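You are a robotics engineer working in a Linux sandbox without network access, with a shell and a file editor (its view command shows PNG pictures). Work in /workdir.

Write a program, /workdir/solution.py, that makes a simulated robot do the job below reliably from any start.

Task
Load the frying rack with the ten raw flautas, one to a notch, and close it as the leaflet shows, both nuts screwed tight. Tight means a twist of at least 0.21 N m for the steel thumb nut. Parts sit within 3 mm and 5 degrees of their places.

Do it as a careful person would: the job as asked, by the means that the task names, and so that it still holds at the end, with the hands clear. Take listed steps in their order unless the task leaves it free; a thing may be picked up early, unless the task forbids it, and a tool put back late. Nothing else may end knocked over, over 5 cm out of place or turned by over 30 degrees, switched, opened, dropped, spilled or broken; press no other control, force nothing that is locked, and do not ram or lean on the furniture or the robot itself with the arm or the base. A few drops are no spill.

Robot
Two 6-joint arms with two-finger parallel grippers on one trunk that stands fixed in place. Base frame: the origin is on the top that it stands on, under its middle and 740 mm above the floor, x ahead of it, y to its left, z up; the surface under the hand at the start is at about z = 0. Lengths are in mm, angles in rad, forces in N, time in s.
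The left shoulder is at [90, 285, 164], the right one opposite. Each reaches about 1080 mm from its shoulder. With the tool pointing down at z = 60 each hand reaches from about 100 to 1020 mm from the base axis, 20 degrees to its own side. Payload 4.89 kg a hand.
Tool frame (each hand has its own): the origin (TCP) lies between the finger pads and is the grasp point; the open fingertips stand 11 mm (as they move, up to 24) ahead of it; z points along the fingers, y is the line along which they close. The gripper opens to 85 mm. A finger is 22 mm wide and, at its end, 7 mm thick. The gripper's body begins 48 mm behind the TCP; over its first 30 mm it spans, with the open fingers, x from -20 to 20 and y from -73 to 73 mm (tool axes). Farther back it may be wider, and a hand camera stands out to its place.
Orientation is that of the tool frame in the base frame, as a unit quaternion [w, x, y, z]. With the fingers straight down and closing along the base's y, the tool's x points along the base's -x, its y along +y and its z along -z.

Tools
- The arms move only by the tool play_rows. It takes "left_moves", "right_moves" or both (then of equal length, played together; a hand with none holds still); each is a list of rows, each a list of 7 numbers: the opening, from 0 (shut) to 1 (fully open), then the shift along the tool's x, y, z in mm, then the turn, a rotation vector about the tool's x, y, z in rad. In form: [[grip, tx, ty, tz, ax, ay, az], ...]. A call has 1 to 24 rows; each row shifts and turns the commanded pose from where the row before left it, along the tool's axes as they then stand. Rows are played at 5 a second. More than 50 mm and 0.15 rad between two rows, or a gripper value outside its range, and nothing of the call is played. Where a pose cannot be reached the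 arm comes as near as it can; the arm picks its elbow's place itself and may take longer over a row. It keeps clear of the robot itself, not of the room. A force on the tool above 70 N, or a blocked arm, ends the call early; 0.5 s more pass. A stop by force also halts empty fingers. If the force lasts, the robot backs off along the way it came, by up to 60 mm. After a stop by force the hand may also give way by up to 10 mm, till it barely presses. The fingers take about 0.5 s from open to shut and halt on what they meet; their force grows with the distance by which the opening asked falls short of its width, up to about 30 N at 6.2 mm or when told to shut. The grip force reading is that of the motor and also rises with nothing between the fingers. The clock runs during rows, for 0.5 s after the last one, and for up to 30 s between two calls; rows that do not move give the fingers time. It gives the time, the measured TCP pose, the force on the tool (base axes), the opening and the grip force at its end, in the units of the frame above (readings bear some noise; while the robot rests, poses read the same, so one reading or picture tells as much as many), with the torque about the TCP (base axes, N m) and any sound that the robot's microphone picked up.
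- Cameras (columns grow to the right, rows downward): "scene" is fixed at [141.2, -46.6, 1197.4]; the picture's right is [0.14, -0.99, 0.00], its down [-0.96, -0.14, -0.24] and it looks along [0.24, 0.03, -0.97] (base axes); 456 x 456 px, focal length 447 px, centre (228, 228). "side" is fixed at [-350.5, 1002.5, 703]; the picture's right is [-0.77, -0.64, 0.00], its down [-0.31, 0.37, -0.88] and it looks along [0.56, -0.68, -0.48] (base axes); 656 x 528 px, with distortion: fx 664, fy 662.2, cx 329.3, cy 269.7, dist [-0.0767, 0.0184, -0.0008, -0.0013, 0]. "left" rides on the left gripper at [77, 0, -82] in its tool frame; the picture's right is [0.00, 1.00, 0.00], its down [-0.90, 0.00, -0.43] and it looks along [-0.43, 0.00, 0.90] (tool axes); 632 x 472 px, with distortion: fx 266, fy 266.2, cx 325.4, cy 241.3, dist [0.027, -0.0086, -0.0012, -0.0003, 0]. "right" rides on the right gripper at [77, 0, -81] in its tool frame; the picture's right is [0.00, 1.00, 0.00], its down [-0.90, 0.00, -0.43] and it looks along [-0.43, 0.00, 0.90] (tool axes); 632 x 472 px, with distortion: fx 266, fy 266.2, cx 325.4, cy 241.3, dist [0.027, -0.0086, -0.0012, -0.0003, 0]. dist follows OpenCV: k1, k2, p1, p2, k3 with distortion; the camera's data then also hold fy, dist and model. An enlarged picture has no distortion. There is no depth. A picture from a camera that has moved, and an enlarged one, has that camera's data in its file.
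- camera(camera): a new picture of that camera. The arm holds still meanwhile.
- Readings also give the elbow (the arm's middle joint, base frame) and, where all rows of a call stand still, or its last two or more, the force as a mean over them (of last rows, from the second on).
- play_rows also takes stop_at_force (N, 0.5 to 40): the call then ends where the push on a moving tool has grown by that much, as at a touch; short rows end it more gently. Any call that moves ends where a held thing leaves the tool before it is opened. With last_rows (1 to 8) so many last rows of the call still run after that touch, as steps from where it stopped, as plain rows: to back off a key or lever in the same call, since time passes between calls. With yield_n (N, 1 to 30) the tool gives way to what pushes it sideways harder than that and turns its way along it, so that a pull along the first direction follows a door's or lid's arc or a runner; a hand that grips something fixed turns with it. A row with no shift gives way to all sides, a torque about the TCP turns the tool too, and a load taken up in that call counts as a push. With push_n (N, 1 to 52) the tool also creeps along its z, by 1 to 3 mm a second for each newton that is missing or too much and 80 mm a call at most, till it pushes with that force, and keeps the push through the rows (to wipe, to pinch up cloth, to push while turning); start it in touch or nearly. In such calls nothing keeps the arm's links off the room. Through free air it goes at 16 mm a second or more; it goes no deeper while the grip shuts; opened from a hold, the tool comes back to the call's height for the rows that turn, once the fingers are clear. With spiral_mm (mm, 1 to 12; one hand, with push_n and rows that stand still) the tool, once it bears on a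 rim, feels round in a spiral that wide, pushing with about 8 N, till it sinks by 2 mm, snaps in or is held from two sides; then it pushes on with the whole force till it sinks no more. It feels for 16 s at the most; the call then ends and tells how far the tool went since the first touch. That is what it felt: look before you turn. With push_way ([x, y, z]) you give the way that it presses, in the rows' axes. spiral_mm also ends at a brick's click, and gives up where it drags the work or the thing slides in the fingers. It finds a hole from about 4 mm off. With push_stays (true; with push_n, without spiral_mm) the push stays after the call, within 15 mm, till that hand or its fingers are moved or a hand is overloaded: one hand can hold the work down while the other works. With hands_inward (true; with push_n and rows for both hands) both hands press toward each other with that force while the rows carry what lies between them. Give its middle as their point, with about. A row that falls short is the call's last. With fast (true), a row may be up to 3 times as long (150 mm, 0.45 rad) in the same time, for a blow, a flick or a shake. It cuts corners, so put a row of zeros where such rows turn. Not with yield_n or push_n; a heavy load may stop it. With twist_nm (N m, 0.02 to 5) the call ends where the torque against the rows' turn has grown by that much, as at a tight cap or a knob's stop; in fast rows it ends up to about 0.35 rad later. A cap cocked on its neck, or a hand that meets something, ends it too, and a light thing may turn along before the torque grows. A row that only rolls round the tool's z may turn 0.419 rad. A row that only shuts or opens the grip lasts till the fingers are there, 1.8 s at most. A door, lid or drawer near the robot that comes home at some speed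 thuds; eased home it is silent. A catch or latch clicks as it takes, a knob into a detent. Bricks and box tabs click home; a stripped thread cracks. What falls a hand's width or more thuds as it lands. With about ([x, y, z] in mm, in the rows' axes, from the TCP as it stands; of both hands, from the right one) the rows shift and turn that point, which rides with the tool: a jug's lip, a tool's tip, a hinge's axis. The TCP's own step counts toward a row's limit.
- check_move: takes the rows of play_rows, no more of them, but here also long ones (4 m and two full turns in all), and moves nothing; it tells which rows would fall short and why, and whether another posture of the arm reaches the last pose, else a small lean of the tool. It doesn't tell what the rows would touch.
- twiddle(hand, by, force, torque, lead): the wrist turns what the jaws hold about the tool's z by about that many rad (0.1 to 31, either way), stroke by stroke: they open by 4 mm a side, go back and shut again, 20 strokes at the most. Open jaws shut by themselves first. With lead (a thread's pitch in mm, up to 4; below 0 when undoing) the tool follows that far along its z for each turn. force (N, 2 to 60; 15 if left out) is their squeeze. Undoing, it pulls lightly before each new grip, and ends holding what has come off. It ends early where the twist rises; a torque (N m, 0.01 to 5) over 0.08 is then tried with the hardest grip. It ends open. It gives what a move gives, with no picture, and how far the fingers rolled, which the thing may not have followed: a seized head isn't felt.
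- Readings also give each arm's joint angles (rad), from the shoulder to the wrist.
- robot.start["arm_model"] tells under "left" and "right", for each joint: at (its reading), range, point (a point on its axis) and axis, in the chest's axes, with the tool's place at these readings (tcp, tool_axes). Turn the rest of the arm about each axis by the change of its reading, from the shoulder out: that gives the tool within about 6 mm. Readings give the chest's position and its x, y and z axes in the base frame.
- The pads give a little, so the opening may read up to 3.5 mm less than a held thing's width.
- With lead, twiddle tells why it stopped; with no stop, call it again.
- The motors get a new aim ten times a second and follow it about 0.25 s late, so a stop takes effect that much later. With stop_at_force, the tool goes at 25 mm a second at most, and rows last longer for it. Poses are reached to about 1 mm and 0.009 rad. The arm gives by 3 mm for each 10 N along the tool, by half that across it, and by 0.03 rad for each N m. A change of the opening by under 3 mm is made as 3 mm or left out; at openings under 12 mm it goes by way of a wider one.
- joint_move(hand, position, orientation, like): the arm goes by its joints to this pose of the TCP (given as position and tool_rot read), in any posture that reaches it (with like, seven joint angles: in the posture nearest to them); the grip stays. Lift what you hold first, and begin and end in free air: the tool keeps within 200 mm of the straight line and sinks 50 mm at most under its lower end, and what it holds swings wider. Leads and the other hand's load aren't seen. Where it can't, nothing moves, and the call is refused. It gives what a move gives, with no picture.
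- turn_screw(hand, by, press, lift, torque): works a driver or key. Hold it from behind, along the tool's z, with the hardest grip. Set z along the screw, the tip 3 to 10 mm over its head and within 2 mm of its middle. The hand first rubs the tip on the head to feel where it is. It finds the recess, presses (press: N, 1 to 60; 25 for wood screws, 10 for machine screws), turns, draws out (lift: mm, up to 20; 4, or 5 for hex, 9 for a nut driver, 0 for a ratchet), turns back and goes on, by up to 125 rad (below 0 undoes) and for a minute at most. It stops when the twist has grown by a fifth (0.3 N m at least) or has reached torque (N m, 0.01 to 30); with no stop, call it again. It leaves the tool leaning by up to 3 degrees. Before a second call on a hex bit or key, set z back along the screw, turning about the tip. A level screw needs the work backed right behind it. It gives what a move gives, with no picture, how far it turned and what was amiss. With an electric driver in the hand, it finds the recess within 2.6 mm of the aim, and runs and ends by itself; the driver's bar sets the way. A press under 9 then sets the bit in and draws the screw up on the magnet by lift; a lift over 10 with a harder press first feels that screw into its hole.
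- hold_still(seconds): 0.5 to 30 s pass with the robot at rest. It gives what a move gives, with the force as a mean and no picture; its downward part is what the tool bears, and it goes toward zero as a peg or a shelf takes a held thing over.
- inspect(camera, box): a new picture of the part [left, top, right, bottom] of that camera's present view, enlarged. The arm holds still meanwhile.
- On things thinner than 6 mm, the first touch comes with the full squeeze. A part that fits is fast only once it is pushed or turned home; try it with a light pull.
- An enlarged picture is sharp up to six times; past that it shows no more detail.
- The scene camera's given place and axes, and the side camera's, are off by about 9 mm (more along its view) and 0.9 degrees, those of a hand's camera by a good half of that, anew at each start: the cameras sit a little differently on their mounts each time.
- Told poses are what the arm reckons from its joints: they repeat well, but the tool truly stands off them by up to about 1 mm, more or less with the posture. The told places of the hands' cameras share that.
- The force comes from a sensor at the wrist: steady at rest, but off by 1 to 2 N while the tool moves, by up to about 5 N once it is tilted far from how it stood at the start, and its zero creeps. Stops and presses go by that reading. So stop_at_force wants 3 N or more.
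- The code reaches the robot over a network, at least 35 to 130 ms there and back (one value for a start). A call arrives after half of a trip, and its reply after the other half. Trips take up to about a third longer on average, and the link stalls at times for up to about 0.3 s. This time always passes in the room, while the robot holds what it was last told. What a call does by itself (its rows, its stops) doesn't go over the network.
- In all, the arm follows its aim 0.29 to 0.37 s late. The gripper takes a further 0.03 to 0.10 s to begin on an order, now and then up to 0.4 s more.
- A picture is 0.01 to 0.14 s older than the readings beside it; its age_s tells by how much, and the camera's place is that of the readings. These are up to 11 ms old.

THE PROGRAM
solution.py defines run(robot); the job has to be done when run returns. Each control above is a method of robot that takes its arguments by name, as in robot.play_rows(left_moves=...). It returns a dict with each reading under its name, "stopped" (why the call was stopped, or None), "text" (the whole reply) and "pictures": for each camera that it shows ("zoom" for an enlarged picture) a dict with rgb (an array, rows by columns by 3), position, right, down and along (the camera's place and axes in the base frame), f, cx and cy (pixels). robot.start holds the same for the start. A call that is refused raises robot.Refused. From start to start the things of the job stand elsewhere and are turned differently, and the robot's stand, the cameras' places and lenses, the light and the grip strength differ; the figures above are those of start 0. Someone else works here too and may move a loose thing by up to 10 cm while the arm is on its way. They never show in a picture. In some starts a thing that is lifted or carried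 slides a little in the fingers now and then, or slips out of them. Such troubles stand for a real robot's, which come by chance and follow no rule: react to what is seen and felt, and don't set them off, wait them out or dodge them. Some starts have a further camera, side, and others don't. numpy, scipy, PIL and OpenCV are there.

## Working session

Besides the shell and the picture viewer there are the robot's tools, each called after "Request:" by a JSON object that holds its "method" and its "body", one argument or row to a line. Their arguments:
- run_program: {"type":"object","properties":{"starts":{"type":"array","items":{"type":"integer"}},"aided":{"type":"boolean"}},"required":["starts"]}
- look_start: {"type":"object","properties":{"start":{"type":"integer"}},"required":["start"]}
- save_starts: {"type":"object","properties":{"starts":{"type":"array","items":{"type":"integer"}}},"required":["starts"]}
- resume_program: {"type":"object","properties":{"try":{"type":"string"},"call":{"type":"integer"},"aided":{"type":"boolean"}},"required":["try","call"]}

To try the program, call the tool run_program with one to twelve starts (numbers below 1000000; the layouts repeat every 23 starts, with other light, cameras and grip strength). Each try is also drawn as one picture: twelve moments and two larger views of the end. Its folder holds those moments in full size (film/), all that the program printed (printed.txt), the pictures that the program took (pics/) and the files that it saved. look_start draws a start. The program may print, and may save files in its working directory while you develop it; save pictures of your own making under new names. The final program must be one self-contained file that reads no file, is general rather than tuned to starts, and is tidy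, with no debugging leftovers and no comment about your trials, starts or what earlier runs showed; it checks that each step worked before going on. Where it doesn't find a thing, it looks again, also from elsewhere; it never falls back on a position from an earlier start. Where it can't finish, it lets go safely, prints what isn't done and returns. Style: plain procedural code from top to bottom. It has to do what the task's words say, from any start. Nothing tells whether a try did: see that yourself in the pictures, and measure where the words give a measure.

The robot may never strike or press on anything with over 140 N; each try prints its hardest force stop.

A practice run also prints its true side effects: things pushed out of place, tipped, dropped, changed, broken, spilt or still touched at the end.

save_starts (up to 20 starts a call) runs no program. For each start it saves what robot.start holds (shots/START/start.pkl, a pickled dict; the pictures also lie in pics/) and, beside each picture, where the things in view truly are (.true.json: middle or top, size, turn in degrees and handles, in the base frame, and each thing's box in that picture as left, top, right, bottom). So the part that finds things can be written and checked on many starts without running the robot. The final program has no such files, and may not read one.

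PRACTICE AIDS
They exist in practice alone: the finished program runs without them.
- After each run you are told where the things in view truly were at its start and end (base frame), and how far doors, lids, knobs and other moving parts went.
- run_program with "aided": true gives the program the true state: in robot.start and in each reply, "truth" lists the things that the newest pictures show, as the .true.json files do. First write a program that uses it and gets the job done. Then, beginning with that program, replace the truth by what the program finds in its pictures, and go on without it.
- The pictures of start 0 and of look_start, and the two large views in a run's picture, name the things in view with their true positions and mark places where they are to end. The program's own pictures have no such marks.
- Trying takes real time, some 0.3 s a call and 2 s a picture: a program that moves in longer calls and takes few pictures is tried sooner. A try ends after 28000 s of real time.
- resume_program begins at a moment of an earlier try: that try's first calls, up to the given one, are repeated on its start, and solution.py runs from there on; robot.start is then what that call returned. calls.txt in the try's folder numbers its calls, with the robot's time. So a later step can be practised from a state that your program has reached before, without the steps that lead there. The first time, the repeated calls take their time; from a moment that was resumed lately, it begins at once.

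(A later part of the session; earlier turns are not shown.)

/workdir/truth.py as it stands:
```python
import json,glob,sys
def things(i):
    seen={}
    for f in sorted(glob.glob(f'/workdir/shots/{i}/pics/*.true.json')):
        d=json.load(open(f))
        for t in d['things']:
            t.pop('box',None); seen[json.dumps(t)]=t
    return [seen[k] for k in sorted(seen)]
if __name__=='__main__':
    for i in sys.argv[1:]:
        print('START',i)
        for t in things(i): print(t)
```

```bash
cd /workdir && cat src/c_arms.py
```

```text
# ---------------------------------------------------------------- the arms
SIDE = {"right": 1.0, "left": -1.0}
FULL_OPENING = 85.0
WRIST_TO_TCP, WRIST_OUT, WRIST_SIDE = 242.0, 100.0, 133.5
CAMERA = shift(77, 0, -82) @ turn(y=-0.444) @ turn(z=np.pi / 2)  # as told, in the tool's frame
TABLE = box(-500, 1500, -1500, 1500, -100, 0)
BACK_WALL = dict(box(0, 400, -1500, 1500, -300, 900), frame=shift(515) @ turn(y=0.47) @ shift(200, 0, 300))
CAMERA_POLE = box(-200, 55, -110, 110, 0, 1200)


def call(name, **arguments):
    reply = getattr(S["robot"], name)(**arguments)
    if "left_position" in reply:
        S["reading"] = reply
    return reply


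def reading(hand, name):
    return np.array(S["reading"][hand + "_" + name], float)


def tool(hand):
    return shift(*reading(hand, "position")) @ turn(*Rotation.from_quat(np.roll(reading(hand, "tool_rot"), -1)).as_rotvec())


def posture(hand, T):
    """The arm's swing and the wrist's roll at a tool frame, and the wrist's joints; None where it can't get there."""
    mirror, shoulder = np.array([1, SIDE[hand], 1]), S["shoulder"][hand]
    along, across = T[:3, 2] * mirror, T[:3, 1] * mirror * SIDE[hand]
    wrist = (T[:3, 3] - shoulder) * mirror - WRIST_TO_TCP * along
    if norm(wrist[:2]) < WRIST_SIDE + 25:
        return None
    swing = np.arctan2(wrist[1], wrist[0]) - np.arcsin(WRIST_SIDE / norm(wrist[:2]))
    side = np.array([-np.sin(swing), np.cos(swing), 0])
    axis = unit(np.cross(along, side))
    zero = unit(side - along * (side @ along))
    roll = np.arctan2(np.cross(zero, across) @ along, zero @ across)
    joints = np.array([wrist, wrist - WRIST_OUT * axis, wrist - WRIST_OUT * axis - WRIST_SIDE * side])
    if abs(roll) > 2.95 or not 145 < norm(joints[2]) < 800:
        return None
    return swing, roll, shoulder + joints * mirror


def fingertip(width):
    return np.interp(width, [20, 26, 38, 60, 85], [24, 23.4, 22, 18.5, 11])


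def fingers(width):
    """The gripper as far as its camera sees it, in the tool's frame."""
    tip, y = fingertip(width), width / 2
    steps = [(11, y, y + 7, tip - 7, tip), (11, y, y + 13.5, tip - 28, tip - 7), (11, y, y + 19, tip - 37, tip - 28),
             (20, 7, y + 30, tip - 48, tip - 37), (20, 7, y / 2 + 46, -40, tip - 48), (20, 7, y / 4 + 62, -75, -40)]
    return [box(-x, x, s * y0, s * y1, z0, z1) for x, y0, y1, z0, z1 in steps for s in (-1, 1)]


def skin(solids, step):
    """Points all over the surface of solids."""
    points = []
    for solid in solids:
        half = solid["half"]
        p = np.stack(np.meshgrid(*[np.linspace(-h, h, int(2 * h / step) + 2) for h in half]), -1).reshape(-1, 3)
        p = p[(abs(p) > half - 0.01).any(1)]
        if solid["round"]:
            p[:, :2] = unit(p[:, :2]) * abs(p[:, :2]).max(1)[:, None]
        points.append(apply(solid["frame"], p))
    return np.concatenate(points)


@functools.lru_cache(None)
def hand_skin(width):
    body = [box(-30, 30, -40, 40, -95, -48), rod(np.eye(4), 42, -200, -95), box(62, 102, -22, 22, -112, -77),
            box(30, 80, -16, 16, -126, -100)]
    return np.concatenate([skin(fingers(width)[:6], 4), skin(fingers(width)[6:], 6.5), skin(body, 11)])


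def gap(points, solids):
    """The least distance between points and solids, up to 60."""
    middle = points.mean(0)
    size = norm(points - middle).max()
    near = [solid for solid in solids if distance(solid, middle) < size + 60]
    return min([distance(solid, points).min() for solid in near] + [60.0])


def clearance(hand, T, width, obstacles):
    """How far the hand and the wrist keep from obstacles at a tool frame; below 0 if they hit or can't get there."""
    arm = posture(hand, T)
    if arm is None:
        return -99.0
    wrist = min(distance(solid, arm[2]).min() for solid in obstacles) - 62
    return min(gap(apply(T, hand_skin(round(width))), obstacles), wrist)


def path(hand, start, end, step=45.0):
    """Tool frames along a straight way that bends round the arm's own foot and keeps the wrist from winding up."""
    (lean0, yaw0), (lean1, yaw1) = lean_and_yaw(start), lean_and_yaw(end)
    arms = posture(hand, start), posture(hand, end)
    about = SIDE[hand] * (arms[1][0] - arms[0][0] - arms[1][1] + arms[0][1]) if all(arms) else 0.0
    yaw1 = yaw0 + about + wrap(yaw1 - yaw0 - about)
    a, b = start[:3, 3] - S["shoulder"][hand], end[:3, 3] - S["shoulder"][hand]
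    bend = max(norm(a[:2]), norm(b[:2])) * abs(np.arctan2(a[1], a[0]) - np.arctan2(b[1], b[0]))
    n = int(np.ceil(max(np.hypot(norm(b - a), 0.6 * bend) / step,
                        (abs(yaw1 - yaw0) + norm(lean1 - lean0)) / (step / 310), 1)))
    frames = []
    for share in np.arange(1, n + 1) / n:
        p = a + share * (b - a)
        p[:2] *= max(1.0, min(norm(a[:2]), norm(b[:2])) / norm(p[:2]))
        frames.append(shift(*S["shoulder"][hand] + p) @ turn(*lean0 + share * (lean1 - lean0))
                      @ turn(z=yaw0 + share * (yaw1 - yaw0)) @ DOWN)
    return frames


def route(hand, stations, start=None, step=45.0):
    stations = [tool(hand) if start is None else start] + list(stations)
    return [frame for a, b in zip(stations, stations[1:]) for frame in path(hand, a, b, step)]


def rows_for(hand, frames):
    steps = [inverse(a) @ b for a, b in zip([tool(hand)] + frames, frames)]
    return [[S["opening"][hand] / FULL_OPENING, *map(float, step[:3, 3]), *map(float, rotvec(step))] for step in steps]


def play(hand, frames, rest=1, **options):
    """Moves a hand through frames, one to a row. Gives why it was stopped, or None."""
    rows = rows_for(hand, frames + frames[-1:] * rest)
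    for first in range(0, len(rows), 24):
        stopped = call("play_rows", **{hand + "_moves": rows[first:first + 24]}, **options)["stopped"]
        if stopped:
            return stopped
    return None


def reachable(hand, stations):
    """Whether the arm gets through these tool frames without coming too near the robot itself."""
    frames = route(hand, stations, step=150.0)
    frames = frames[(len(frames) - 1) % (len(frames) // 25 + 1)::len(frames) // 25 + 1]
    reply = call("check_move", **{hand + "_moves": rows_for(hand, frames)})
    return not any("fall short" in key for key in reply)


def set_opening(hand, width):
    """Opens or shuts the fingers, and gives their width then."""
    S["opening"][hand] = float(width)
    call("play_rows", **{hand + "_moves": [[width / FULL_OPENING, 0, 0, 0, 0, 0, 0]] * 2})
    return float(reading(hand, "width"))
```

```bash
cd /workdir && cat src/d_vision.py
```

```text
# ---------------------------------------------------------------- pictures
# A picture is a dict with rgb, the camera's frame, f, its centre, and the edges found in it.
BINS = 12


def camera_frame(hand, T):
    return T @ CAMERA @ S["mount"][hand]


def shoot(hand, centre, width):
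    """An enlarged picture, about so wide, round a point."""
    x, y, z = apply(inverse(camera_frame(hand, tool(hand))), centre)
    lens = S["robot"].start["pictures"][hand]
    size, z = np.array(lens["rgb"].shape[1::-1]), max(z, 40.0)
    half = size * np.clip(width * lens["f"] / z / size[0], 1 / 6, 1) / 2
    middle = np.clip(np.array([x, y]) * lens["f"] / z + [lens["cx"], lens["cy"]], half, size - half)
    zoom = call("inspect", camera=hand, box=[int(round(v)) for v in (*middle - half, *middle + half)])["pictures"]["zoom"]
    axes = Rotation.from_matrix(np.column_stack([zoom["right"], zoom["down"], zoom["along"]]))
    T = shift(*reading(hand, "position")) @ turn(*axes.as_rotvec()) @ turn(*-rotvec(CAMERA))
    hands = [dict(solid, frame=T @ solid["frame"], half=solid["half"] + 1) for solid in fingers(reading(hand, "width"))]
    return dict(rgb=zoom["rgb"], tool=T, frame=camera_frame(hand, T), f=zoom["f"], hands=hands,
                centre=np.array([zoom["cx"], zoom["cy"]]) - 0.5)


def project(picture, points):
    p = apply(inverse(picture["frame"]), points)
    return picture["centre"] + picture["f"] * p[..., :2] / np.maximum(p[..., 2:], 1.0)


def on_level(picture, pixels, z):
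    """Where the rays through pixels meet the level z."""
    eye = picture["frame"][:3, 3]
    rays = np.insert((pixels - picture["centre"]) / picture["f"], 2, 1.0, axis=-1) @ picture["frame"][:3, :3].T
    return eye + rays * (z - eye[2]) / np.minimum(rays[..., 2:], -1e-3)


def in_view(picture, pixels, border=3):
    return ((pixels > border) & (pixels < np.array(picture["rgb"].shape[1::-1]) - 1 - border)).all(-1)


def sample(image, pixels):
    pixels = np.float32(pixels).reshape(1, -1, 2)
    rows = [cv2.remap(image, pixels[:, i:i + 30000], None, cv2.INTER_LINEAR, borderMode=cv2.BORDER_REPLICATE)[0]
            for i in range(0, pixels.shape[1], 30000)]
    return np.concatenate(rows)


def yellowness(rgb):
    return np.minimum(rgb[..., 0], rgb[..., 1]) - rgb[..., 2]


def find_edges(image, light, blur, contrast):
    """Points on the edges in an image, finer than a pixel, and the directions in which the edges run."""
    image, light = cv2.GaussianBlur(image, (0, 0), blur), cv2.GaussianBlur(light, (0, 0), 1.2 + blur)
    gx, gy = cv2.Sobel(image, -1, 1, 0) / 8, cv2.Sobel(image, -1, 0, 1) / 8
    xx, yy, xy = (gx * gx).mean(2), (gy * gy).mean(2), (gx * gy).mean(2)
    strength = np.sqrt((xx + yy + np.hypot(xx - yy, 2 * xy)) / 2)
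    noise = np.percentile(strength[(light > 5) & (light < 245)], 35)
    v, u = np.nonzero(strength > np.maximum(2.3 * noise, contrast * light / 2.5 / np.hypot(blur, 1)))
    angle = np.arctan2(2 * xy[v, u], (xx - yy)[v, u]) / 2
    pixels, across = np.stack([u, v], 1), np.stack([np.cos(angle), np.sin(angle)], 1)
    before, here, after = sample(strength, pixels - across), strength[v, u], sample(strength, pixels + across)
    beside = np.minimum(*(sample(strength, pixels + side * 3.5 * blur * across) for side in (-1, 1)))
    peak = (here > before) & (here >= after) & (here - beside > 1.6 * noise) & (here > 1.6 * beside)
    offset = (after - before)[peak] / (4 * here - 2 * before - 2 * after)[peak]
    return pixels[peak] + offset[:, None] * across[peak], across[peak] @ [[0, 1], [-1, 0]]


def bin_of(ways):
    return np.int32(np.round(np.arctan2(ways[..., 1], ways[..., 0]) / np.pi * BINS)) % BINS


def edge_gaps(pixels, ways, size):
    """For each direction an image of how far the nearest edge that runs that way is."""
    pixels = np.int32(np.round(pixels))
    inside = ((pixels >= 0) & (pixels < size)).all(1)
    (u, v), angle = pixels[inside].T, np.arctan2(ways[inside, 1], ways[inside, 0]) / np.pi * BINS
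    blank = np.ones((BINS, size[1], size[0]), np.uint8)
    for near in (-0.6, 0, 0.6):
        blank[np.int32(np.round(angle + near)) % BINS, v, u] = 0
    return np.stack([np.minimum(cv2.distanceTransform(b, cv2.DIST_L2, 3), 999) for b in blank])


def keyed(pixels, ways):
    """Edge points with their directions as further coordinates, so that nearness takes both."""
    return np.column_stack([pixels, 3 * (ways[:, 0] ** 2 - ways[:, 1] ** 2), 6 * ways[:, 0] * ways[:, 1]])


def edges(picture, part):
    """The edges of a picture that suit a part; they are worked out once."""
    name = "dough edges" if part["kind"] == "flauta" else "edges"
    if name not in picture:
        rgb = np.float32(picture["rgb"])
        light = rgb.mean(2)
        if name == "edges":
            pixels, ways = find_edges(rgb, light, 0.8, 0.04)
        else:
            blur = np.clip(1.1 / pixel_size(picture, part["frame"][:3, 3]), 1.0, 4.0)
            pixels, ways = find_edges(np.dstack([yellowness(rgb), 0.35 * light]), light + 40, blur, 0.07)
        picture[name] = dict(pixels=pixels, ways=ways, tree=cKDTree(keyed(pixels, ways)),
                             gaps=edge_gaps(pixels, ways, picture["rgb"].shape[1::-1]))
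    return picture[name]


def pixel_size(picture, point):
    return max(apply(inverse(picture["frame"]), point)[2], 40.0) / picture["f"]


def seen_outline(picture, part, others):
    """The part's outline, as far as it should show in a picture."""
    step = STEP.get(part["kind"], 3.5)
    points, ways = outline(part, picture["frame"][:3, 3], step, list(others) + picture["hands"])
    shows = in_view(picture, project(picture, points))
    return points[shows], ways[shows]


def trace(picture, points, ways):
    pixels = project(picture, points)
    return pixels, unit(project(picture, points + 0.1 * ways) - pixels)


def match(picture, part, points, ways):
    """For points of an outline: the way across it in the picture, and how many pixels that way the nearest edge lies."""
    pixels, runs = trace(picture, points, ways)
    found, across = edges(picture, part), runs @ [[0, -1], [1, 0]]
    nearest = found["tree"].query(keyed(pixels, runs))[1]
    step = found["pixels"][nearest] - pixels
    miss = (step * across).sum(1)
    alike = abs((found["ways"][nearest] * runs).sum(1)) > 0.9
    return across, np.where(alike & (abs((step * runs).sum(1)) < 1.5 + abs(miss) / 2), miss, 999.0)


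def leeway(picture, part):
    """How many pixels an edge may lie off the part's outline."""
    return max(0.8, ROUGHNESS.get(part["kind"], 0.25) / pixel_size(picture, part["frame"][:3, 3]))


def likeness(picture, part, others=()):
    """The share of the part's outline that a picture shows; edges of all directions have to show."""
    points, ways = seen_outline(picture, part, others)
    if len(points) < 12:
        return 0.0
    across, miss = match(picture, part, points, ways)
    shown = np.exp(-(miss / leeway(picture, part) / 1.7) ** 2)
    length = norm(project(picture, points + ways) - project(picture, points))
    angles = np.arange(8) * np.pi / 8
    weights = length * (np.stack([np.cos(angles), np.sin(angles)], 1) @ across.T) ** 6
    worst = min((weights @ shown + 0.5 * length.mean()) / (weights.sum(1) + length.mean()))
    score = np.sqrt(worst * (length @ shown) / length.sum())
    if part["kind"] == "flauta":
        back = apply(part["frame"], [[x, 0, 0] for x in range(-60, 61, 4)])
        back = back + 12 * unit(picture["frame"][:3, 3] - back)
        back = project(picture, back[~hidden(back, picture["frame"][:3, 3], list(others) + picture["hands"])])
        colours = sample(np.float32(picture["rgb"]), back[in_view(picture, back)]) if in_view(picture, back).any() else np.zeros((1, 3))
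        score *= np.mean((yellowness(colours) > 0.1 * colours[:, 0]) & (colours[:, 0] > 0.97 * colours[:, 1]))
    return float(score)


def nudged(frame, about, change):
    """A frame shifted and turned by six numbers along and round the axes of another."""
    return about @ shift(*change[:3]) @ turn(*change[3:]) @ inverse(about) @ frame


def slopes(picture, points, about, slack):
    """How far the points move in the picture for each of the six nudges, by its slack."""
    pixels = project(picture, points)
    return np.stack([project(picture, apply(nudged(np.eye(4), about, 0.01 * change), points)) - pixels
                     for change in np.diag(slack)], -1) * 100


def fit(part, pictures, slack, about=None, others=()):
    """Moves a part till its outline lies on the edges in the pictures. Slack is how far it may be off, along and
    round the axes of the frame about (the base's axes at the part if left out). Gives the part with its likeness."""
    about = shift(*part["frame"][:3, 3]) if about is None else about
    slack, change, random = np.array(slack, float), np.zeros(6), np.random.default_rng(0)
    views = [(p, *seen_outline(p, part, others)) for p in pictures]
    views = [view for view in views if len(view[1]) >= 12]
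    if not views:
        return dict(part, likeness=0.0)
    linear = []
    for picture, points, ways in views:
        some = random.permutation(len(points))[:250]
        pixels, runs = trace(picture, points[some], ways[some])
        linear.append((picture, pixels, bin_of(runs), slopes(picture, points[some], about, slack)))
    guesses = np.zeros((1, 6))
    for spread in (1.0, 0.45, 0.2, 0.09):
        guesses = np.repeat(guesses, 600 // len(guesses), 0)
        guesses[1:] += random.normal(0, spread, (len(guesses) - 1, 6)) * (slack > 0)
        worth = -0.004 * (guesses ** 2).sum(1)
        for picture, pixels, bins, slope in linear:
            gaps, size = edges(picture, part)["gaps"], np.array(picture["rgb"].shape[1::-1]) - 1
            u, v = np.int32(np.clip(pixels[:, :, None] + slope @ guesses.T + 0.5, 0, size[:, None])).transpose(1, 0, 2)
            width = max(leeway(picture, part), 0.25 * spread * np.sqrt((slope ** 2).sum((1, 2)).mean()))
            worth += (1 / (1 + (gaps[bins[:, None], v, u] / width) ** 2)).mean(0) / len(linear)
        guesses = guesses[np.argsort(-worth)[:12]]
    change = guesses[0]
    for width in (3.0, 2.0, 1.5, 1.0, 1.0, 1.0, 1.0):
        moved = dict(part, frame=nudged(part["frame"], about, change * slack))
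        normal, pull = np.eye(6), -change
        for picture, _, _ in views:
            points, ways = seen_outline(picture, moved, others)
            if len(points):
                across, miss = match(picture, part, points, ways)
                rows = np.einsum("ij,ijk->ik", across, slopes(picture, points, about, slack))
                allowed = leeway(picture, part)
                weight = np.exp(-(miss / allowed / width / 1.7) ** 2) / allowed ** 2 / 4
                normal, pull = normal + (rows.T * weight) @ rows, pull + (rows.T * weight) @ miss
        change = change + np.linalg.solve(normal, pull)
    part = dict(part, frame=nudged(part["frame"], about, change * slack))
    return dict(part, likeness=min(likeness(picture, part, others) for picture, _, _ in views))


def sweep(picture, guesses, reach, others=(), count=3):
    """Slides parts that all stand at one spot over the level, by up to reach. Gives the places that suit the picture
    best, as parts with a rough likeness."""
    kind, middle = guesses[0]["kind"], guesses[0]["frame"][:3, 3]
    size = max(norm(s["frame"][:3, 3]) + norm(s["half"]) for s in SHAPES[kind])
    cell = 2.0 if size > 100 else 1.0
    n, pad, level = int(reach / cell), int((size + 30) / cell), middle[2] + LEVEL.get(kind, 0)
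    corner = middle[:2] - (n + pad) * cell

    def flattened(pixels, runs):
        spots = on_level(picture, pixels, level)[:, :2]
        return (spots - corner) / cell, unit(on_level(picture, pixels + runs, level)[:, :2] - spots)

    found = edges(picture, guesses[0])
    gaps = edge_gaps(*flattened(found["pixels"], found["ways"]), (2 * (n + pad) + 1,) * 2)
    nearness = np.uint16(40 * np.exp(-(gaps / 1.8) ** 2))
    best, which = np.zeros((2 * n + 1,) * 2), np.zeros((2 * n + 1,) * 2, int)
    for k, guess in enumerate(guesses):
        cells, runs = flattened(*trace(picture, *outline(guess, picture["frame"][:3, 3], 2.5 * STEP.get(kind, 3.5))))
        total = np.zeros(best.shape, np.uint16)
        for (u, v), b in zip(np.clip(np.int32(np.round(cells)) - n, 0, 2 * pad), bin_of(runs)):
            total += nearness[b, v:v + 2 * n + 1, u:u + 2 * n + 1]
        share = total / (40 * len(cells))
        which[share > best] = k
        best = np.maximum(best, share)
    v, u = np.nonzero(best == ndimage.maximum_filter(best, int(11 / cell)))
    return [dict(guesses[which[v[i], u[i]]], likeness=best[v[i], u[i]],
                 frame=shift((u[i] - n) * cell, (v[i] - n) * cell) @ guesses[which[v[i], u[i]]]["frame"])
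            for i in np.argsort(-best[v, u])[:count]]


STEP = {"spacer": 1.5, "nut": 1.5, "flauta": 2.5}  # between the points of an outline
ROUGHNESS = {"flauta": 1.7, "nut": 0.3}  # how far true edges stray from the shape
LEVEL = {"base": 8, "tier": 8, "grid": 8, "handle": 5}  # the height of most edges in the part's frame
```

```bash
cd /workdir && cat dev.py; for f in /tmp/m1.py /tmp/t4.py /tmp/t5.py /tmp/t8.py; do echo "#### $f"; cat $f; done
```

```text
"""offline helpers: exec the modules, load pictures, draw overlays"""
import glob,pickle,sys,time
for f in sorted(glob.glob('/workdir/src/[a-y]_*.py')): exec(compile(open(f).read(),f,'exec'))
from surv import tile
np.set_printoptions(precision=2,suppress=True,linewidth=170)
def raw(p,c=np.zeros(6)):
    T=np.eye(4); T[:3,:3]=Rotation.from_matrix(np.stack([p['right'],p['down'],p['along']],1)).as_matrix(); T[:3,3]=p['position']
    return (dict(rgb=p['rgb'],frame=T@shift(*c[:3])@turn(*c[3:]),f=p['f'],centre=np.array([p['cx'],p['cy']])-0.5,hands=[],tag=p.get('tag')))
def survey_pics(start):
    return {p['tag']:p for p in pickle.load(open(sorted(glob.glob(f'/workdir/runs/00[89]_start{start}/log.pkl'))[-1],'rb'))}
def overlay(pic,parts,others=(),gamma=0.7,show=None,text='',scale=1):
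    im=np.ascontiguousarray((255*(pic['rgb'][...,::-1]/255.)**gamma).astype(np.uint8))
    if scale!=1: im=cv2.resize(im,None,fx=scale,fy=scale,interpolation=cv2.INTER_CUBIC)
    P=lambda q: tuple(int(round(v)) for v in (q+0.5)*scale-0.5)
    if show:
        for q in edges(pic,dict(kind=show))['pixels']: u,v=P(q); im[min(v,im.shape[0]-1),min(u,im.shape[1]-1)]=(255,255,0)
    for part in parts:
        pts,w=seen_outline(pic,part,others)
        if not len(pts): continue
        m=match(pic,part,pts,w)[1]; ok=abs(m)<1.7*leeway(pic,part)
        for q,o in zip(project(pic,pts),ok): cv2.circle(im,P(q),1,(0,255,0) if o else (255,0,255),-1)
        cv2.putText(im,f"{part['kind'][:3]} {likeness(pic,part,others):.2f}",P(project(pic,part['frame'][:3,3])+[12,-12]),0,0.45,(0,255,255),1)
    cv2.putText(im,text,(4,16),0,0.55,(0,255,255),2)
    return im
def pose(part):
    F=part['frame']; return f"{part['kind']} {F[:3,3].round(1)} yaw {np.degrees(heading(F)):.1f} z-axis {F[:3,2].round(2)} like {part.get('likeness',0):.2f}"
def calibrated(s,run='010'):
    r,LOG=pickle.load(open(f'/workdir/runs/{run}_start{s}/log.pkl','rb')); cal=pickle.load(open(f'/workdir/v/cal{s}.pkl','rb'))
    out=[]
    for p in LOG:
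        x=cal[p['hand']]; out.append(dict(p,frame=p['tool']@CAMERA@shift(*x[:3])@turn(*x[3:6])))
    return dict(r,frame=flat(*cal['right'][6:10])),out
def centre_of(p,z=0): return on_level(p,np.array([315.5,235.5]),z)
#### /tmp/m1.py
import pickle
LOG=[]
def keep(tag,hand,p):
    LOG.append(dict({k:p[k] for k in ('rgb','tool','frame','f','centre','hands')},tag=tag,hand=hand,quat=tool(hand),joints=reading(hand,'joint angles')))
    return p
def viewing(hand, target, away, yaw, tilt=(0.0,0.0), off=(0.0,0.0)):
    """camera looks at target; tilt = lean of the line of sight (tool axes), off = where in the picture"""
    T = pointing([0,0,0], yaw, 0.25) @ turn(tilt[0], tilt[1])
    C = camera_frame(hand, T)
    ray = C[:3,:3] @ unit(np.array([off[0], off[1]-0.2, 1.0]))
    return shift(*np.array(target) - away*ray - C[:3,3]) @ T
def go(hand,T):
    st=play(hand, route(hand,[T]), rest=2)
    e=inverse(T)@tool(hand)
    if st or norm(e[:3,3])>3: print('MISS',hand,T[:3,3].round(),e[:3,3].round(1),st)
def run(robot):
    S.update(robot=robot, reading=robot.start, opening={h:85.0 for h in SIDE}, mount={h:np.eye(4) for h in SIDE})
    S["shoulder"] = {h: np.array(robot.start["arm_model"][h]["point"][0]) + robot.start["chest position"] for h in SIDE}
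    go("left", pointing([430, 480, 330], 0))
    go("right", viewing("right",[340,20,0],460,0))
    p=keep('find','right',shoot("right",[340,20,0],660))
    c=sweep(p,[dict(kind='base',frame=flat(340,20,0,a)) for a in np.radians(np.arange(0,180,2))],200,count=6)
    r=max((fit(k,[p],[3,3,5,.01,.01,.02]) for k in c),key=lambda k:k['likeness'])
    mid=r['frame'][:3,3]*[1,1,0]+[0,0,8]
    for hand in ('right','left'):
        s=SIDE[hand]
        for away,yaw,tilt,off in ((330,0,(0,0),(0,0)),(260,1.5,(0,0),(0,0.1)),(330,1.5,(0.35,0),(-0.4,0)),(260,0,(0,-0.35),(0,0.2)),(330,-1.4,(-0.35,0),(0.4,0)),(260,-1.4,(0,0),(0,-0.1)),(240,0,(0,0.25),(0,0))):
            T=viewing(hand,mid,away,s*(yaw+0.3),tilt,off)
            print(hand,T[:3,3].round(),round(clearance(hand,T,85,[TABLE,BACK_WALL,CAMERA_POLE]+solids_of([r]))))
            go(hand,T); keep('cal',hand,shoot(hand,mid,400))
        if hand=='right':
            go(hand,viewing(hand,[300,-80,0],480,0))
            for t in ([200,80,0],[200,-110,0],[400,-110,0],[160,-290,0],[180,-470,0]): keep('S1',hand,shoot(hand,t,380))
            go(hand,viewing(hand,[400,-330,0],430,0))
            keep('T',hand,shoot(hand,[400,-330,0],560))
            go(hand,viewing(hand,[300,-480,0],450,-0.6))
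            keep('S2',hand,shoot(hand,[200,-480,0],420)); keep('S2',hand,shoot(hand,[200,-280,0],420))
            go(hand,pointing([430,-480,330],0))
        else:
            go(hand,viewing(hand,[360,330,0],450,0))
            keep('F',hand,shoot(hand,[360,300,0],640))
    pickle.dump((r,LOG),open('log.pkl','wb'))
#### /tmp/t4.py
exec(open('/workdir/dev.py').read())
A=DOTS[[0,4,40,44,80,84]]
for s in (108,104,106,109):
    r,LOG=pickle.load(open(f'runs/010_start{s}/log.pkl','rb'))
    out={}
    for hand in ('right','left'):
        obs=[]
        for p in LOG:
            if p['hand']!=hand or p['tag'] not in ('cal','find'): continue
            p=with_edges(p)
            c=sweep(p,[dict(r,frame=r['frame']@turn(z=a)) for a in (-0.02,0,0.02)],30,count=6)
            k=max((fit(k,[p],[3,3,5,.015,.015,.02]) for k in c),key=lambda k:k['likeness'])
            k=fit(k,[p],[3,3,5,.015,.015,.02])
            obs.append((p,project(p,apply(k['frame'],A)),k['likeness']))
        print(s,hand,np.round([o[2] for o in obs],2))
        for src,tilt in (('tool',0),('tool',1),('quat',1)):
            def res(x):
                M=shift(*x[:3])@turn(*x[3:6]); P=apply(flat(*x[6:10])@turn(x[10],x[11]),A)
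                return np.concatenate([((project(dict(p,frame=p[src]@CAMERA@M),P)-uv)*pixel_size(p,P[0])).ravel() for p,uv,_ in obs]+[x[10:]*(1 if tilt else 1e4)])
            so=least_squares(res,[0]*6+[*r['frame'][:3,3],heading(r['frame']),0,0],x_scale=[1,1,1,.003,.003,.003,1,1,1,.003,.003,.003])
            x=so.x; print('   ',src,tilt,x[:3],(x[3:6]*1000).round(1),x[6:9],np.degrees(x[9]).round(2),(x[10:]*1000).round(1),'rms',so.fun.std().round(3))
            if src=='tool' and not tilt: out[hand]=x
    pickle.dump(out,open(f'v/cal{s}.pkl','wb'))
#### /tmp/t5.py
exec(open('/workdir/dev.py').read())
def rests(kind,x,y,z):
    lying=lambda h,n,span:[flat(x,y,z+h,a)@ALONG_X for a in np.arange(n)*span/n]
    F={'spacer':[[flat(x,y,z+15)],lying(10.5,15,np.pi)],'nut':[[flat(x,y,z+14)],lying(13.5,24,2*np.pi),[flat(x,y,z+6)@turn(x=np.pi)]]}[kind]
    return [[dict(kind=kind,frame=f) for f in fs] for fs in F]
ims=[]
for s in (104,106,109):
    r,L=calibrated(s)
    for p in [p for p in L if p['tag'] in('S1','S2')][1:4:2]:
        p=with_edges(p); c=centre_of(p); t0=time.time(); found=[]
        for dx in (-120,0,120):
            for dy in (-180,-60,60,180):
                if not in_view(p,project(p,c+[dx,dy,0]),-60): continue
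                for kind in ('spacer','nut'):
                    for g in rests(kind,c[0]+dx,c[1]+dy,0): found+=sweep(p,g,62,count=2)
        t1=time.time()
        found=sorted(found,key=lambda k:-k['likeness'])[:40]
        fits=[]
        for k in found:
            up=abs(k['frame'][2,2])>0.9
            f=fit(k,[p],[1.5,1.5,1,0,0,0 if up else 0.1]); f['rough']=k['likeness']; fits.append(f)
        fits.sort(key=lambda k:-k['likeness']); keep=[]
        for f in fits:
            near=[k for k in keep if norm(k['frame'][:2,3]-f['frame'][:2,3])<20]
            if not near: keep.append(dict(f,alt=0))
            else: near[0]['alt']=max(near[0]['alt'],f['likeness'] if (f['kind'],round(f['frame'][2,2]))!=(near[0]['kind'],round(near[0]['frame'][2,2])) else 0)
        print(s,round(t1-t0,1),round(time.time()-t1,1))
        for k in keep[:7]: print('   ',pose(k),round(k['rough'],2),round(k['alt'],2))
        ims.append(overlay(p,keep[:7],text=str(s)))
tile(ims,3,'v/s.png')
#### /tmp/t8.py
exec(open('/workdir/dev.py').read())
from truth import things
ims=[]
for s in range(92,115):
    p=raw(survey_pics(s)['F0']); found=[]
    for x in (290,430):
        for y in (160,300,440):
            found+=sweep(p,[dict(kind='flauta',frame=flat(x,y,19.5,a)) for a in np.arange(60)*np.pi/60],72,count=10)
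    fits=sorted((fit(k,[p],[3,3,2,0,0,0.04]) for k in found),key=lambda k:-k['likeness']); keep=[]
    for f in fits:
        if all(gap(apply(f['frame'],[[-50,0,0],[0,0,0],[50,0,0]]),solids_of([k]))>6 for k in keep): keep.append(f)
    T=np.array([t['centre'] for t in things(s%23) if 'flauta' in t['name']])[:,:2]
    P=np.array([k['frame'][:2,3] for k in keep[:10]]); d,i=cKDTree(T).query(P); ok=d<20
    A=np.c_[T[i[ok]],np.ones(ok.sum())]; res=P[ok]-A@np.linalg.lstsq(A,P[ok],rcond=None)[0]
    print(s,ok.sum(),len(T),np.round([k['likeness'] for k in keep[:12]],2),'res',abs(res).max(0),'yaw sd',np.std([np.degrees(wrap(heading(k['frame']),np.pi)) for k in keep[:10]]).round(1))
    if s in (104,108,106): ims.append(overlay(p,keep[:12],text=str(s),show='flauta'))
from meas import load
for n in (51,52,55):
    q=load('004',n); p=raw(q,np.load('v/c_left.npy')[:6]); c=centre_of(p,20); found=sweep(p,[dict(kind='flauta',frame=flat(c[0],c[1],19.5,a)) for a in np.arange(60)*np.pi/60],72,count=4)
    ims.append(overlay(p,[fit(k,[p],[3,3,0.5,0,0,0.04]) for k in found],show='flauta'))
tile(ims,3,'v/s.png')
```

View /workdir/start0/pics/000_scene.png

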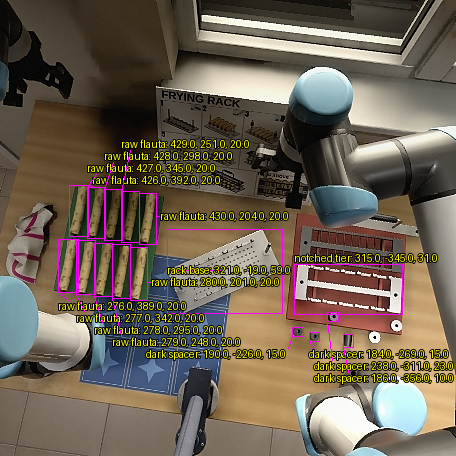

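View /workdir/start0/pics/000_side.png

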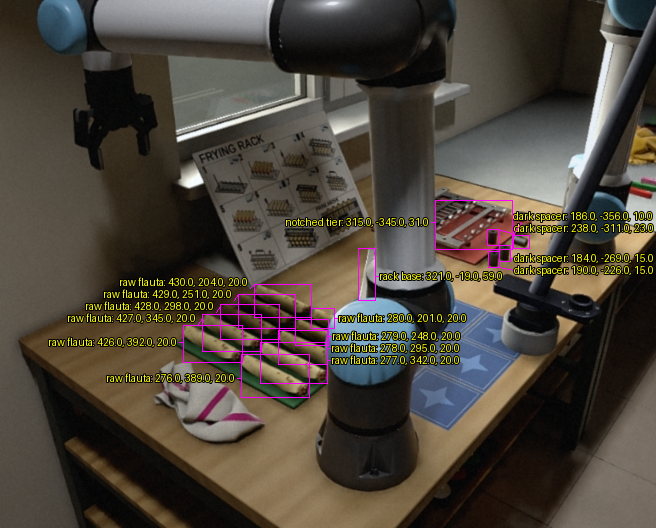

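```bash
cd /workdir && cat surv.py truth.py bird.py mont.py; ls runs runs/010_start104 v; python3 - <<'E'
from truth import things
for t in things(0): print(t)
E
```

```text
import pickle,sys,cv2,numpy as np,glob
def show(start,out,tags=None,cols=3):
    L=pickle.load(open(glob.glob(f'runs/*_start{start}/log.pkl')[-1],'rb'))
    ims=[]
    for p in L:
        if tags and p['tag'] not in tags: continue
        im=np.ascontiguousarray(p['rgb'][...,::-1]); cv2.putText(im,f"{start} {p['tag']}",(4,16),0,0.55,(0,255,255),2); ims.append(im)
    return ims
def tile(ims,cols,out):
    H=max(i.shape[0] for i in ims);W=max(i.shape[1] for i in ims)
    rows=(len(ims)+cols-1)//cols
    o=np.zeros((rows*H,cols*W,3),np.uint8)
    for k,i in enumerate(ims): o[k//cols*H:k//cols*H+i.shape[0],k%cols*W:k%cols*W+i.shape[1]]=i
    cv2.imwrite(out,o)
if __name__=='__main__':
    tags=sys.argv[1].split(',') if sys.argv[1]!='all' else None
    ims=sum([show(s,None,tags) for s in sys.argv[3:]],[])
    tile(ims,int(sys.argv[2]),'v/s.png')
import json,glob,sys
def things(i):
    seen={}
    for f in sorted(glob.glob(f'/workdir/shots/{i}/pics/*.true.json')):
        d=json.load(open(f))
        for t in d['things']:
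            t.pop('box',None); seen[json.dumps(t)]=t
    return [seen[k] for k in sorted(seen)]
if __name__=='__main__':
    for i in sys.argv[1:]:
        print('START',i)
        for t in things(i): print(t)
import pickle,sys,cv2,numpy as np,glob
from meas import proj
from surv import tile
def bird(start,x0=20,x1=560,y0=-620,y1=260,res=1.25,z=15):
    L=pickle.load(open(glob.glob(f'runs/*_start{start}/log.pkl')[-1],'rb'))
    X,Y=np.meshgrid(np.arange(x1,x0,-res),np.arange(y1,y0,-res),indexing='ij')
    P=np.stack([X,Y,0*X+z],-1)
    out=np.zeros(X.shape+(3,),np.uint8); best=np.full(X.shape,1e9)
    for p in L:
        for k in ('position','right','down','along'): p[k]=np.array(p[k])
        uv=proj(p,P).astype(np.float32)
        ok=(uv[...,0]>1)&(uv[...,0]<630)&(uv[...,1]>1)&(uv[...,1]<(440 if p['tag']=='A0' else 470))
        c=np.hypot(X-p['position'][0],Y-p['position'][1])+(30 if p['tag']=='A0' else 0)
        m=ok&(c<best); best[m]=c[m]
        im=cv2.remap(p['rgb'][...,::-1].copy(),uv[...,0],uv[...,1],cv2.INTER_LINEAR)
        out[m]=im[m]
    cv2.putText(out,f"{start} L{int(start)%23}",(4,16),0,0.55,(0,255,255),2)
    return out
if __name__=='__main__':
    tile([bird(s) for s in sys.argv[2:]],3,sys.argv[1])
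import sys,cv2,numpy as np,glob
def mont(files,out,cols=2,size=None):
    ims=[]
    for f in files:
        im=cv2.imread(f)
        if size: im=cv2.resize(im,size,interpolation=cv2.INTER_AREA)
        cv2.putText(im,f.split('/')[-1][:-4],(4,16),0,0.55,(0,255,255),2); ims.append(im)
    H=max(i.shape[0] for i in ims);W=max(i.shape[1] for i in ims)
    rows=(len(ims)+cols-1)//cols
    o=np.zeros((rows*H,cols*W,3),np.uint8)
    for k,i in enumerate(ims): o[k//cols*H:k//cols*H+i.shape[0],k%cols*W:k%cols*W+i.shape[1]]=i
    cv2.imwrite(out,o)
if __name__=='__main__':
    run=sys.argv[1]; out=sys.argv[2]; cols=int(sys.argv[3])
    d=glob.glob(f'/workdir/runs/{run}_*')[0]
    fs=[sorted(glob.glob(f'{d}/pics/{int(n):03d}_*.png'))[0] for n in sys.argv[4:]]
    mont(fs,f'/workdir/v/{out}.png',cols)
runs:
003_start0
004_start0
005_start0
006_start0
007_start0
008_start100
008_start101
008_start102
008_start103
008_start92
008_start93
008_start94
008_start95
008_start96
008_start97
008_start98
008_start99
009_start104
009_start105
009_start106
009_start107
009_start108
009_start109
009_start110
009_start111
009_start112
009_start113
009_start114
010_start104
010_start106
010_start108
010_start109

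runs/010_start104:
calls.txt
film
film.png
log.pkl
pics
printed.txt
solution.py

v:
b1.png
b2.png
c_left.npy
c_right.npy
cal104.pkl
cal106.pkl
cal108.pkl
cal109.pkl
m.png
m0.png
m1.png
m2.png
m3.png
obs.pkl
s.png
{'name': 'dark spacer', 'centre': [184.0, -269.0, 15.0], 'size': [22.0, 22.0, 30.0], 'yaw': -94.0, 'tilt': 0, 'foot_top_z': [0.0, 30.0]}
{'name': 'dark spacer', 'centre': [186.0, -356.0, 10.0], 'size': [22.0, 22.0, 30.0], 'yaw': -92.0, 'tilt': 90, 'foot_top_z': [-4.0, 25.0]}
{'name': 'dark spacer', 'centre': [190.0, -226.0, 15.0], 'size': [22.0, 22.0, 30.0], 'yaw': -153.0, 'tilt': 0, 'foot_top_z': [0.0, 30.0]}
{'name': 'dark spacer', 'centre': [238.0, -311.0, 23.0], 'size': [22.0, 22.0, 30.0], 'yaw': -90.0, 'tilt': 0, 'foot_top_z': [8.0, 38.0]}
{'name': 'notched tier', 'centre': [315.0, -345.0, 31.0], 'size': [272.0, 90.0, 21.0], 'yaw': -90.0, 'tilt': 0, 'foot_top_z': [20.0, 41.0]}
{'name': 'rack base', 'centre': [321.0, -19.0, 59.0], 'size': [280.0, 124.0, 117.0], 'yaw': 122.0, 'tilt': 0, 'foot_top_z': [0.0, 117.0]}
{'name': 'raw flauta', 'centre': [276.0, 389.0, 20.0], 'size': [24.0, 23.0, 132.0], 'yaw': -89.0, 'tilt': 90, 'foot_top_z': [8.0, 31.0]}
{'name': 'raw flauta', 'centre': [277.0, 342.0, 20.0], 'size': [24.0, 23.0, 132.0], 'yaw': -89.0, 'tilt': 90, 'foot_top_z': [8.0, 31.0]}
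{'name': 'raw flauta', 'centre': [278.0, 295.0, 20.0], 'size': [24.0, 23.0, 132.0], 'yaw': -89.0, 'tilt': 90, 'foot_top_z': [8.0, 31.0]}
{'name': 'raw flauta', 'centre': [279.0, 248.0, 20.0], 'size': [24.0, 23.0, 132.0], 'yaw': -89.0, 'tilt': 90, 'foot_top_z': [8.0, 31.0]}
{'name': 'raw flauta', 'centre': [280.0, 201.0, 20.0], 'size': [24.0, 23.0, 132.0], 'yaw': -89.0, 'tilt': 90, 'foot_top_z': [8.0, 31.0]}
{'name': 'raw flauta', 'centre': [426.0, 392.0, 20.0], 'size': [24.0, 23.0, 132.0], 'yaw': -89.0, 'tilt': 90, 'foot_top_z': [8.0, 31.0]}
{'name': 'raw flauta', 'centre': [427.0, 345.0, 20.0], 'size': [24.0, 23.0, 132.0], 'yaw': -89.0, 'tilt': 90, 'foot_top_z': [8.0, 31.0]}
{'name': 'raw flauta', 'centre': [428.0, 298.0, 20.0], 'size': [24.0, 23.0, 132.0], 'yaw': -89.0, 'tilt': 90, 'foot_top_z': [8.0, 31.0]}
{'name': 'raw flauta', 'centre': [429.0, 251.0, 20.0], 'size': [24.0, 23.0, 132.0], 'yaw': -89.0, 'tilt': 90, 'foot_top_z': [8.0, 31.0]}
{'name': 'raw flauta', 'centre': [430.0, 204.0, 20.0], 'size': [24.0, 23.0, 132.0], 'yaw': -89.0, 'tilt': 90, 'foot_top_z': [8.0, 31.0]}
```

```bash
cd /workdir && python3 bird.py v/b1.png 92 104 105 106 108 98 && python3 -c "
import cv2;print(cv2.imread('/workdir/v/b1.png').shape)"
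```

```text
Traceback (most recent call last):
  File "/workdir/bird.py", line 20, in <module>
    tile([bird(s) for s in sys.argv[2:]],3,sys.argv[1])
          ~~~~^^^
  File "/workdir/bird.py", line 10, in bird
    for k in ('position','right','down','along'): p[k]=np.array(p[k])
                                                                ~^^^
KeyError: 'position'
```

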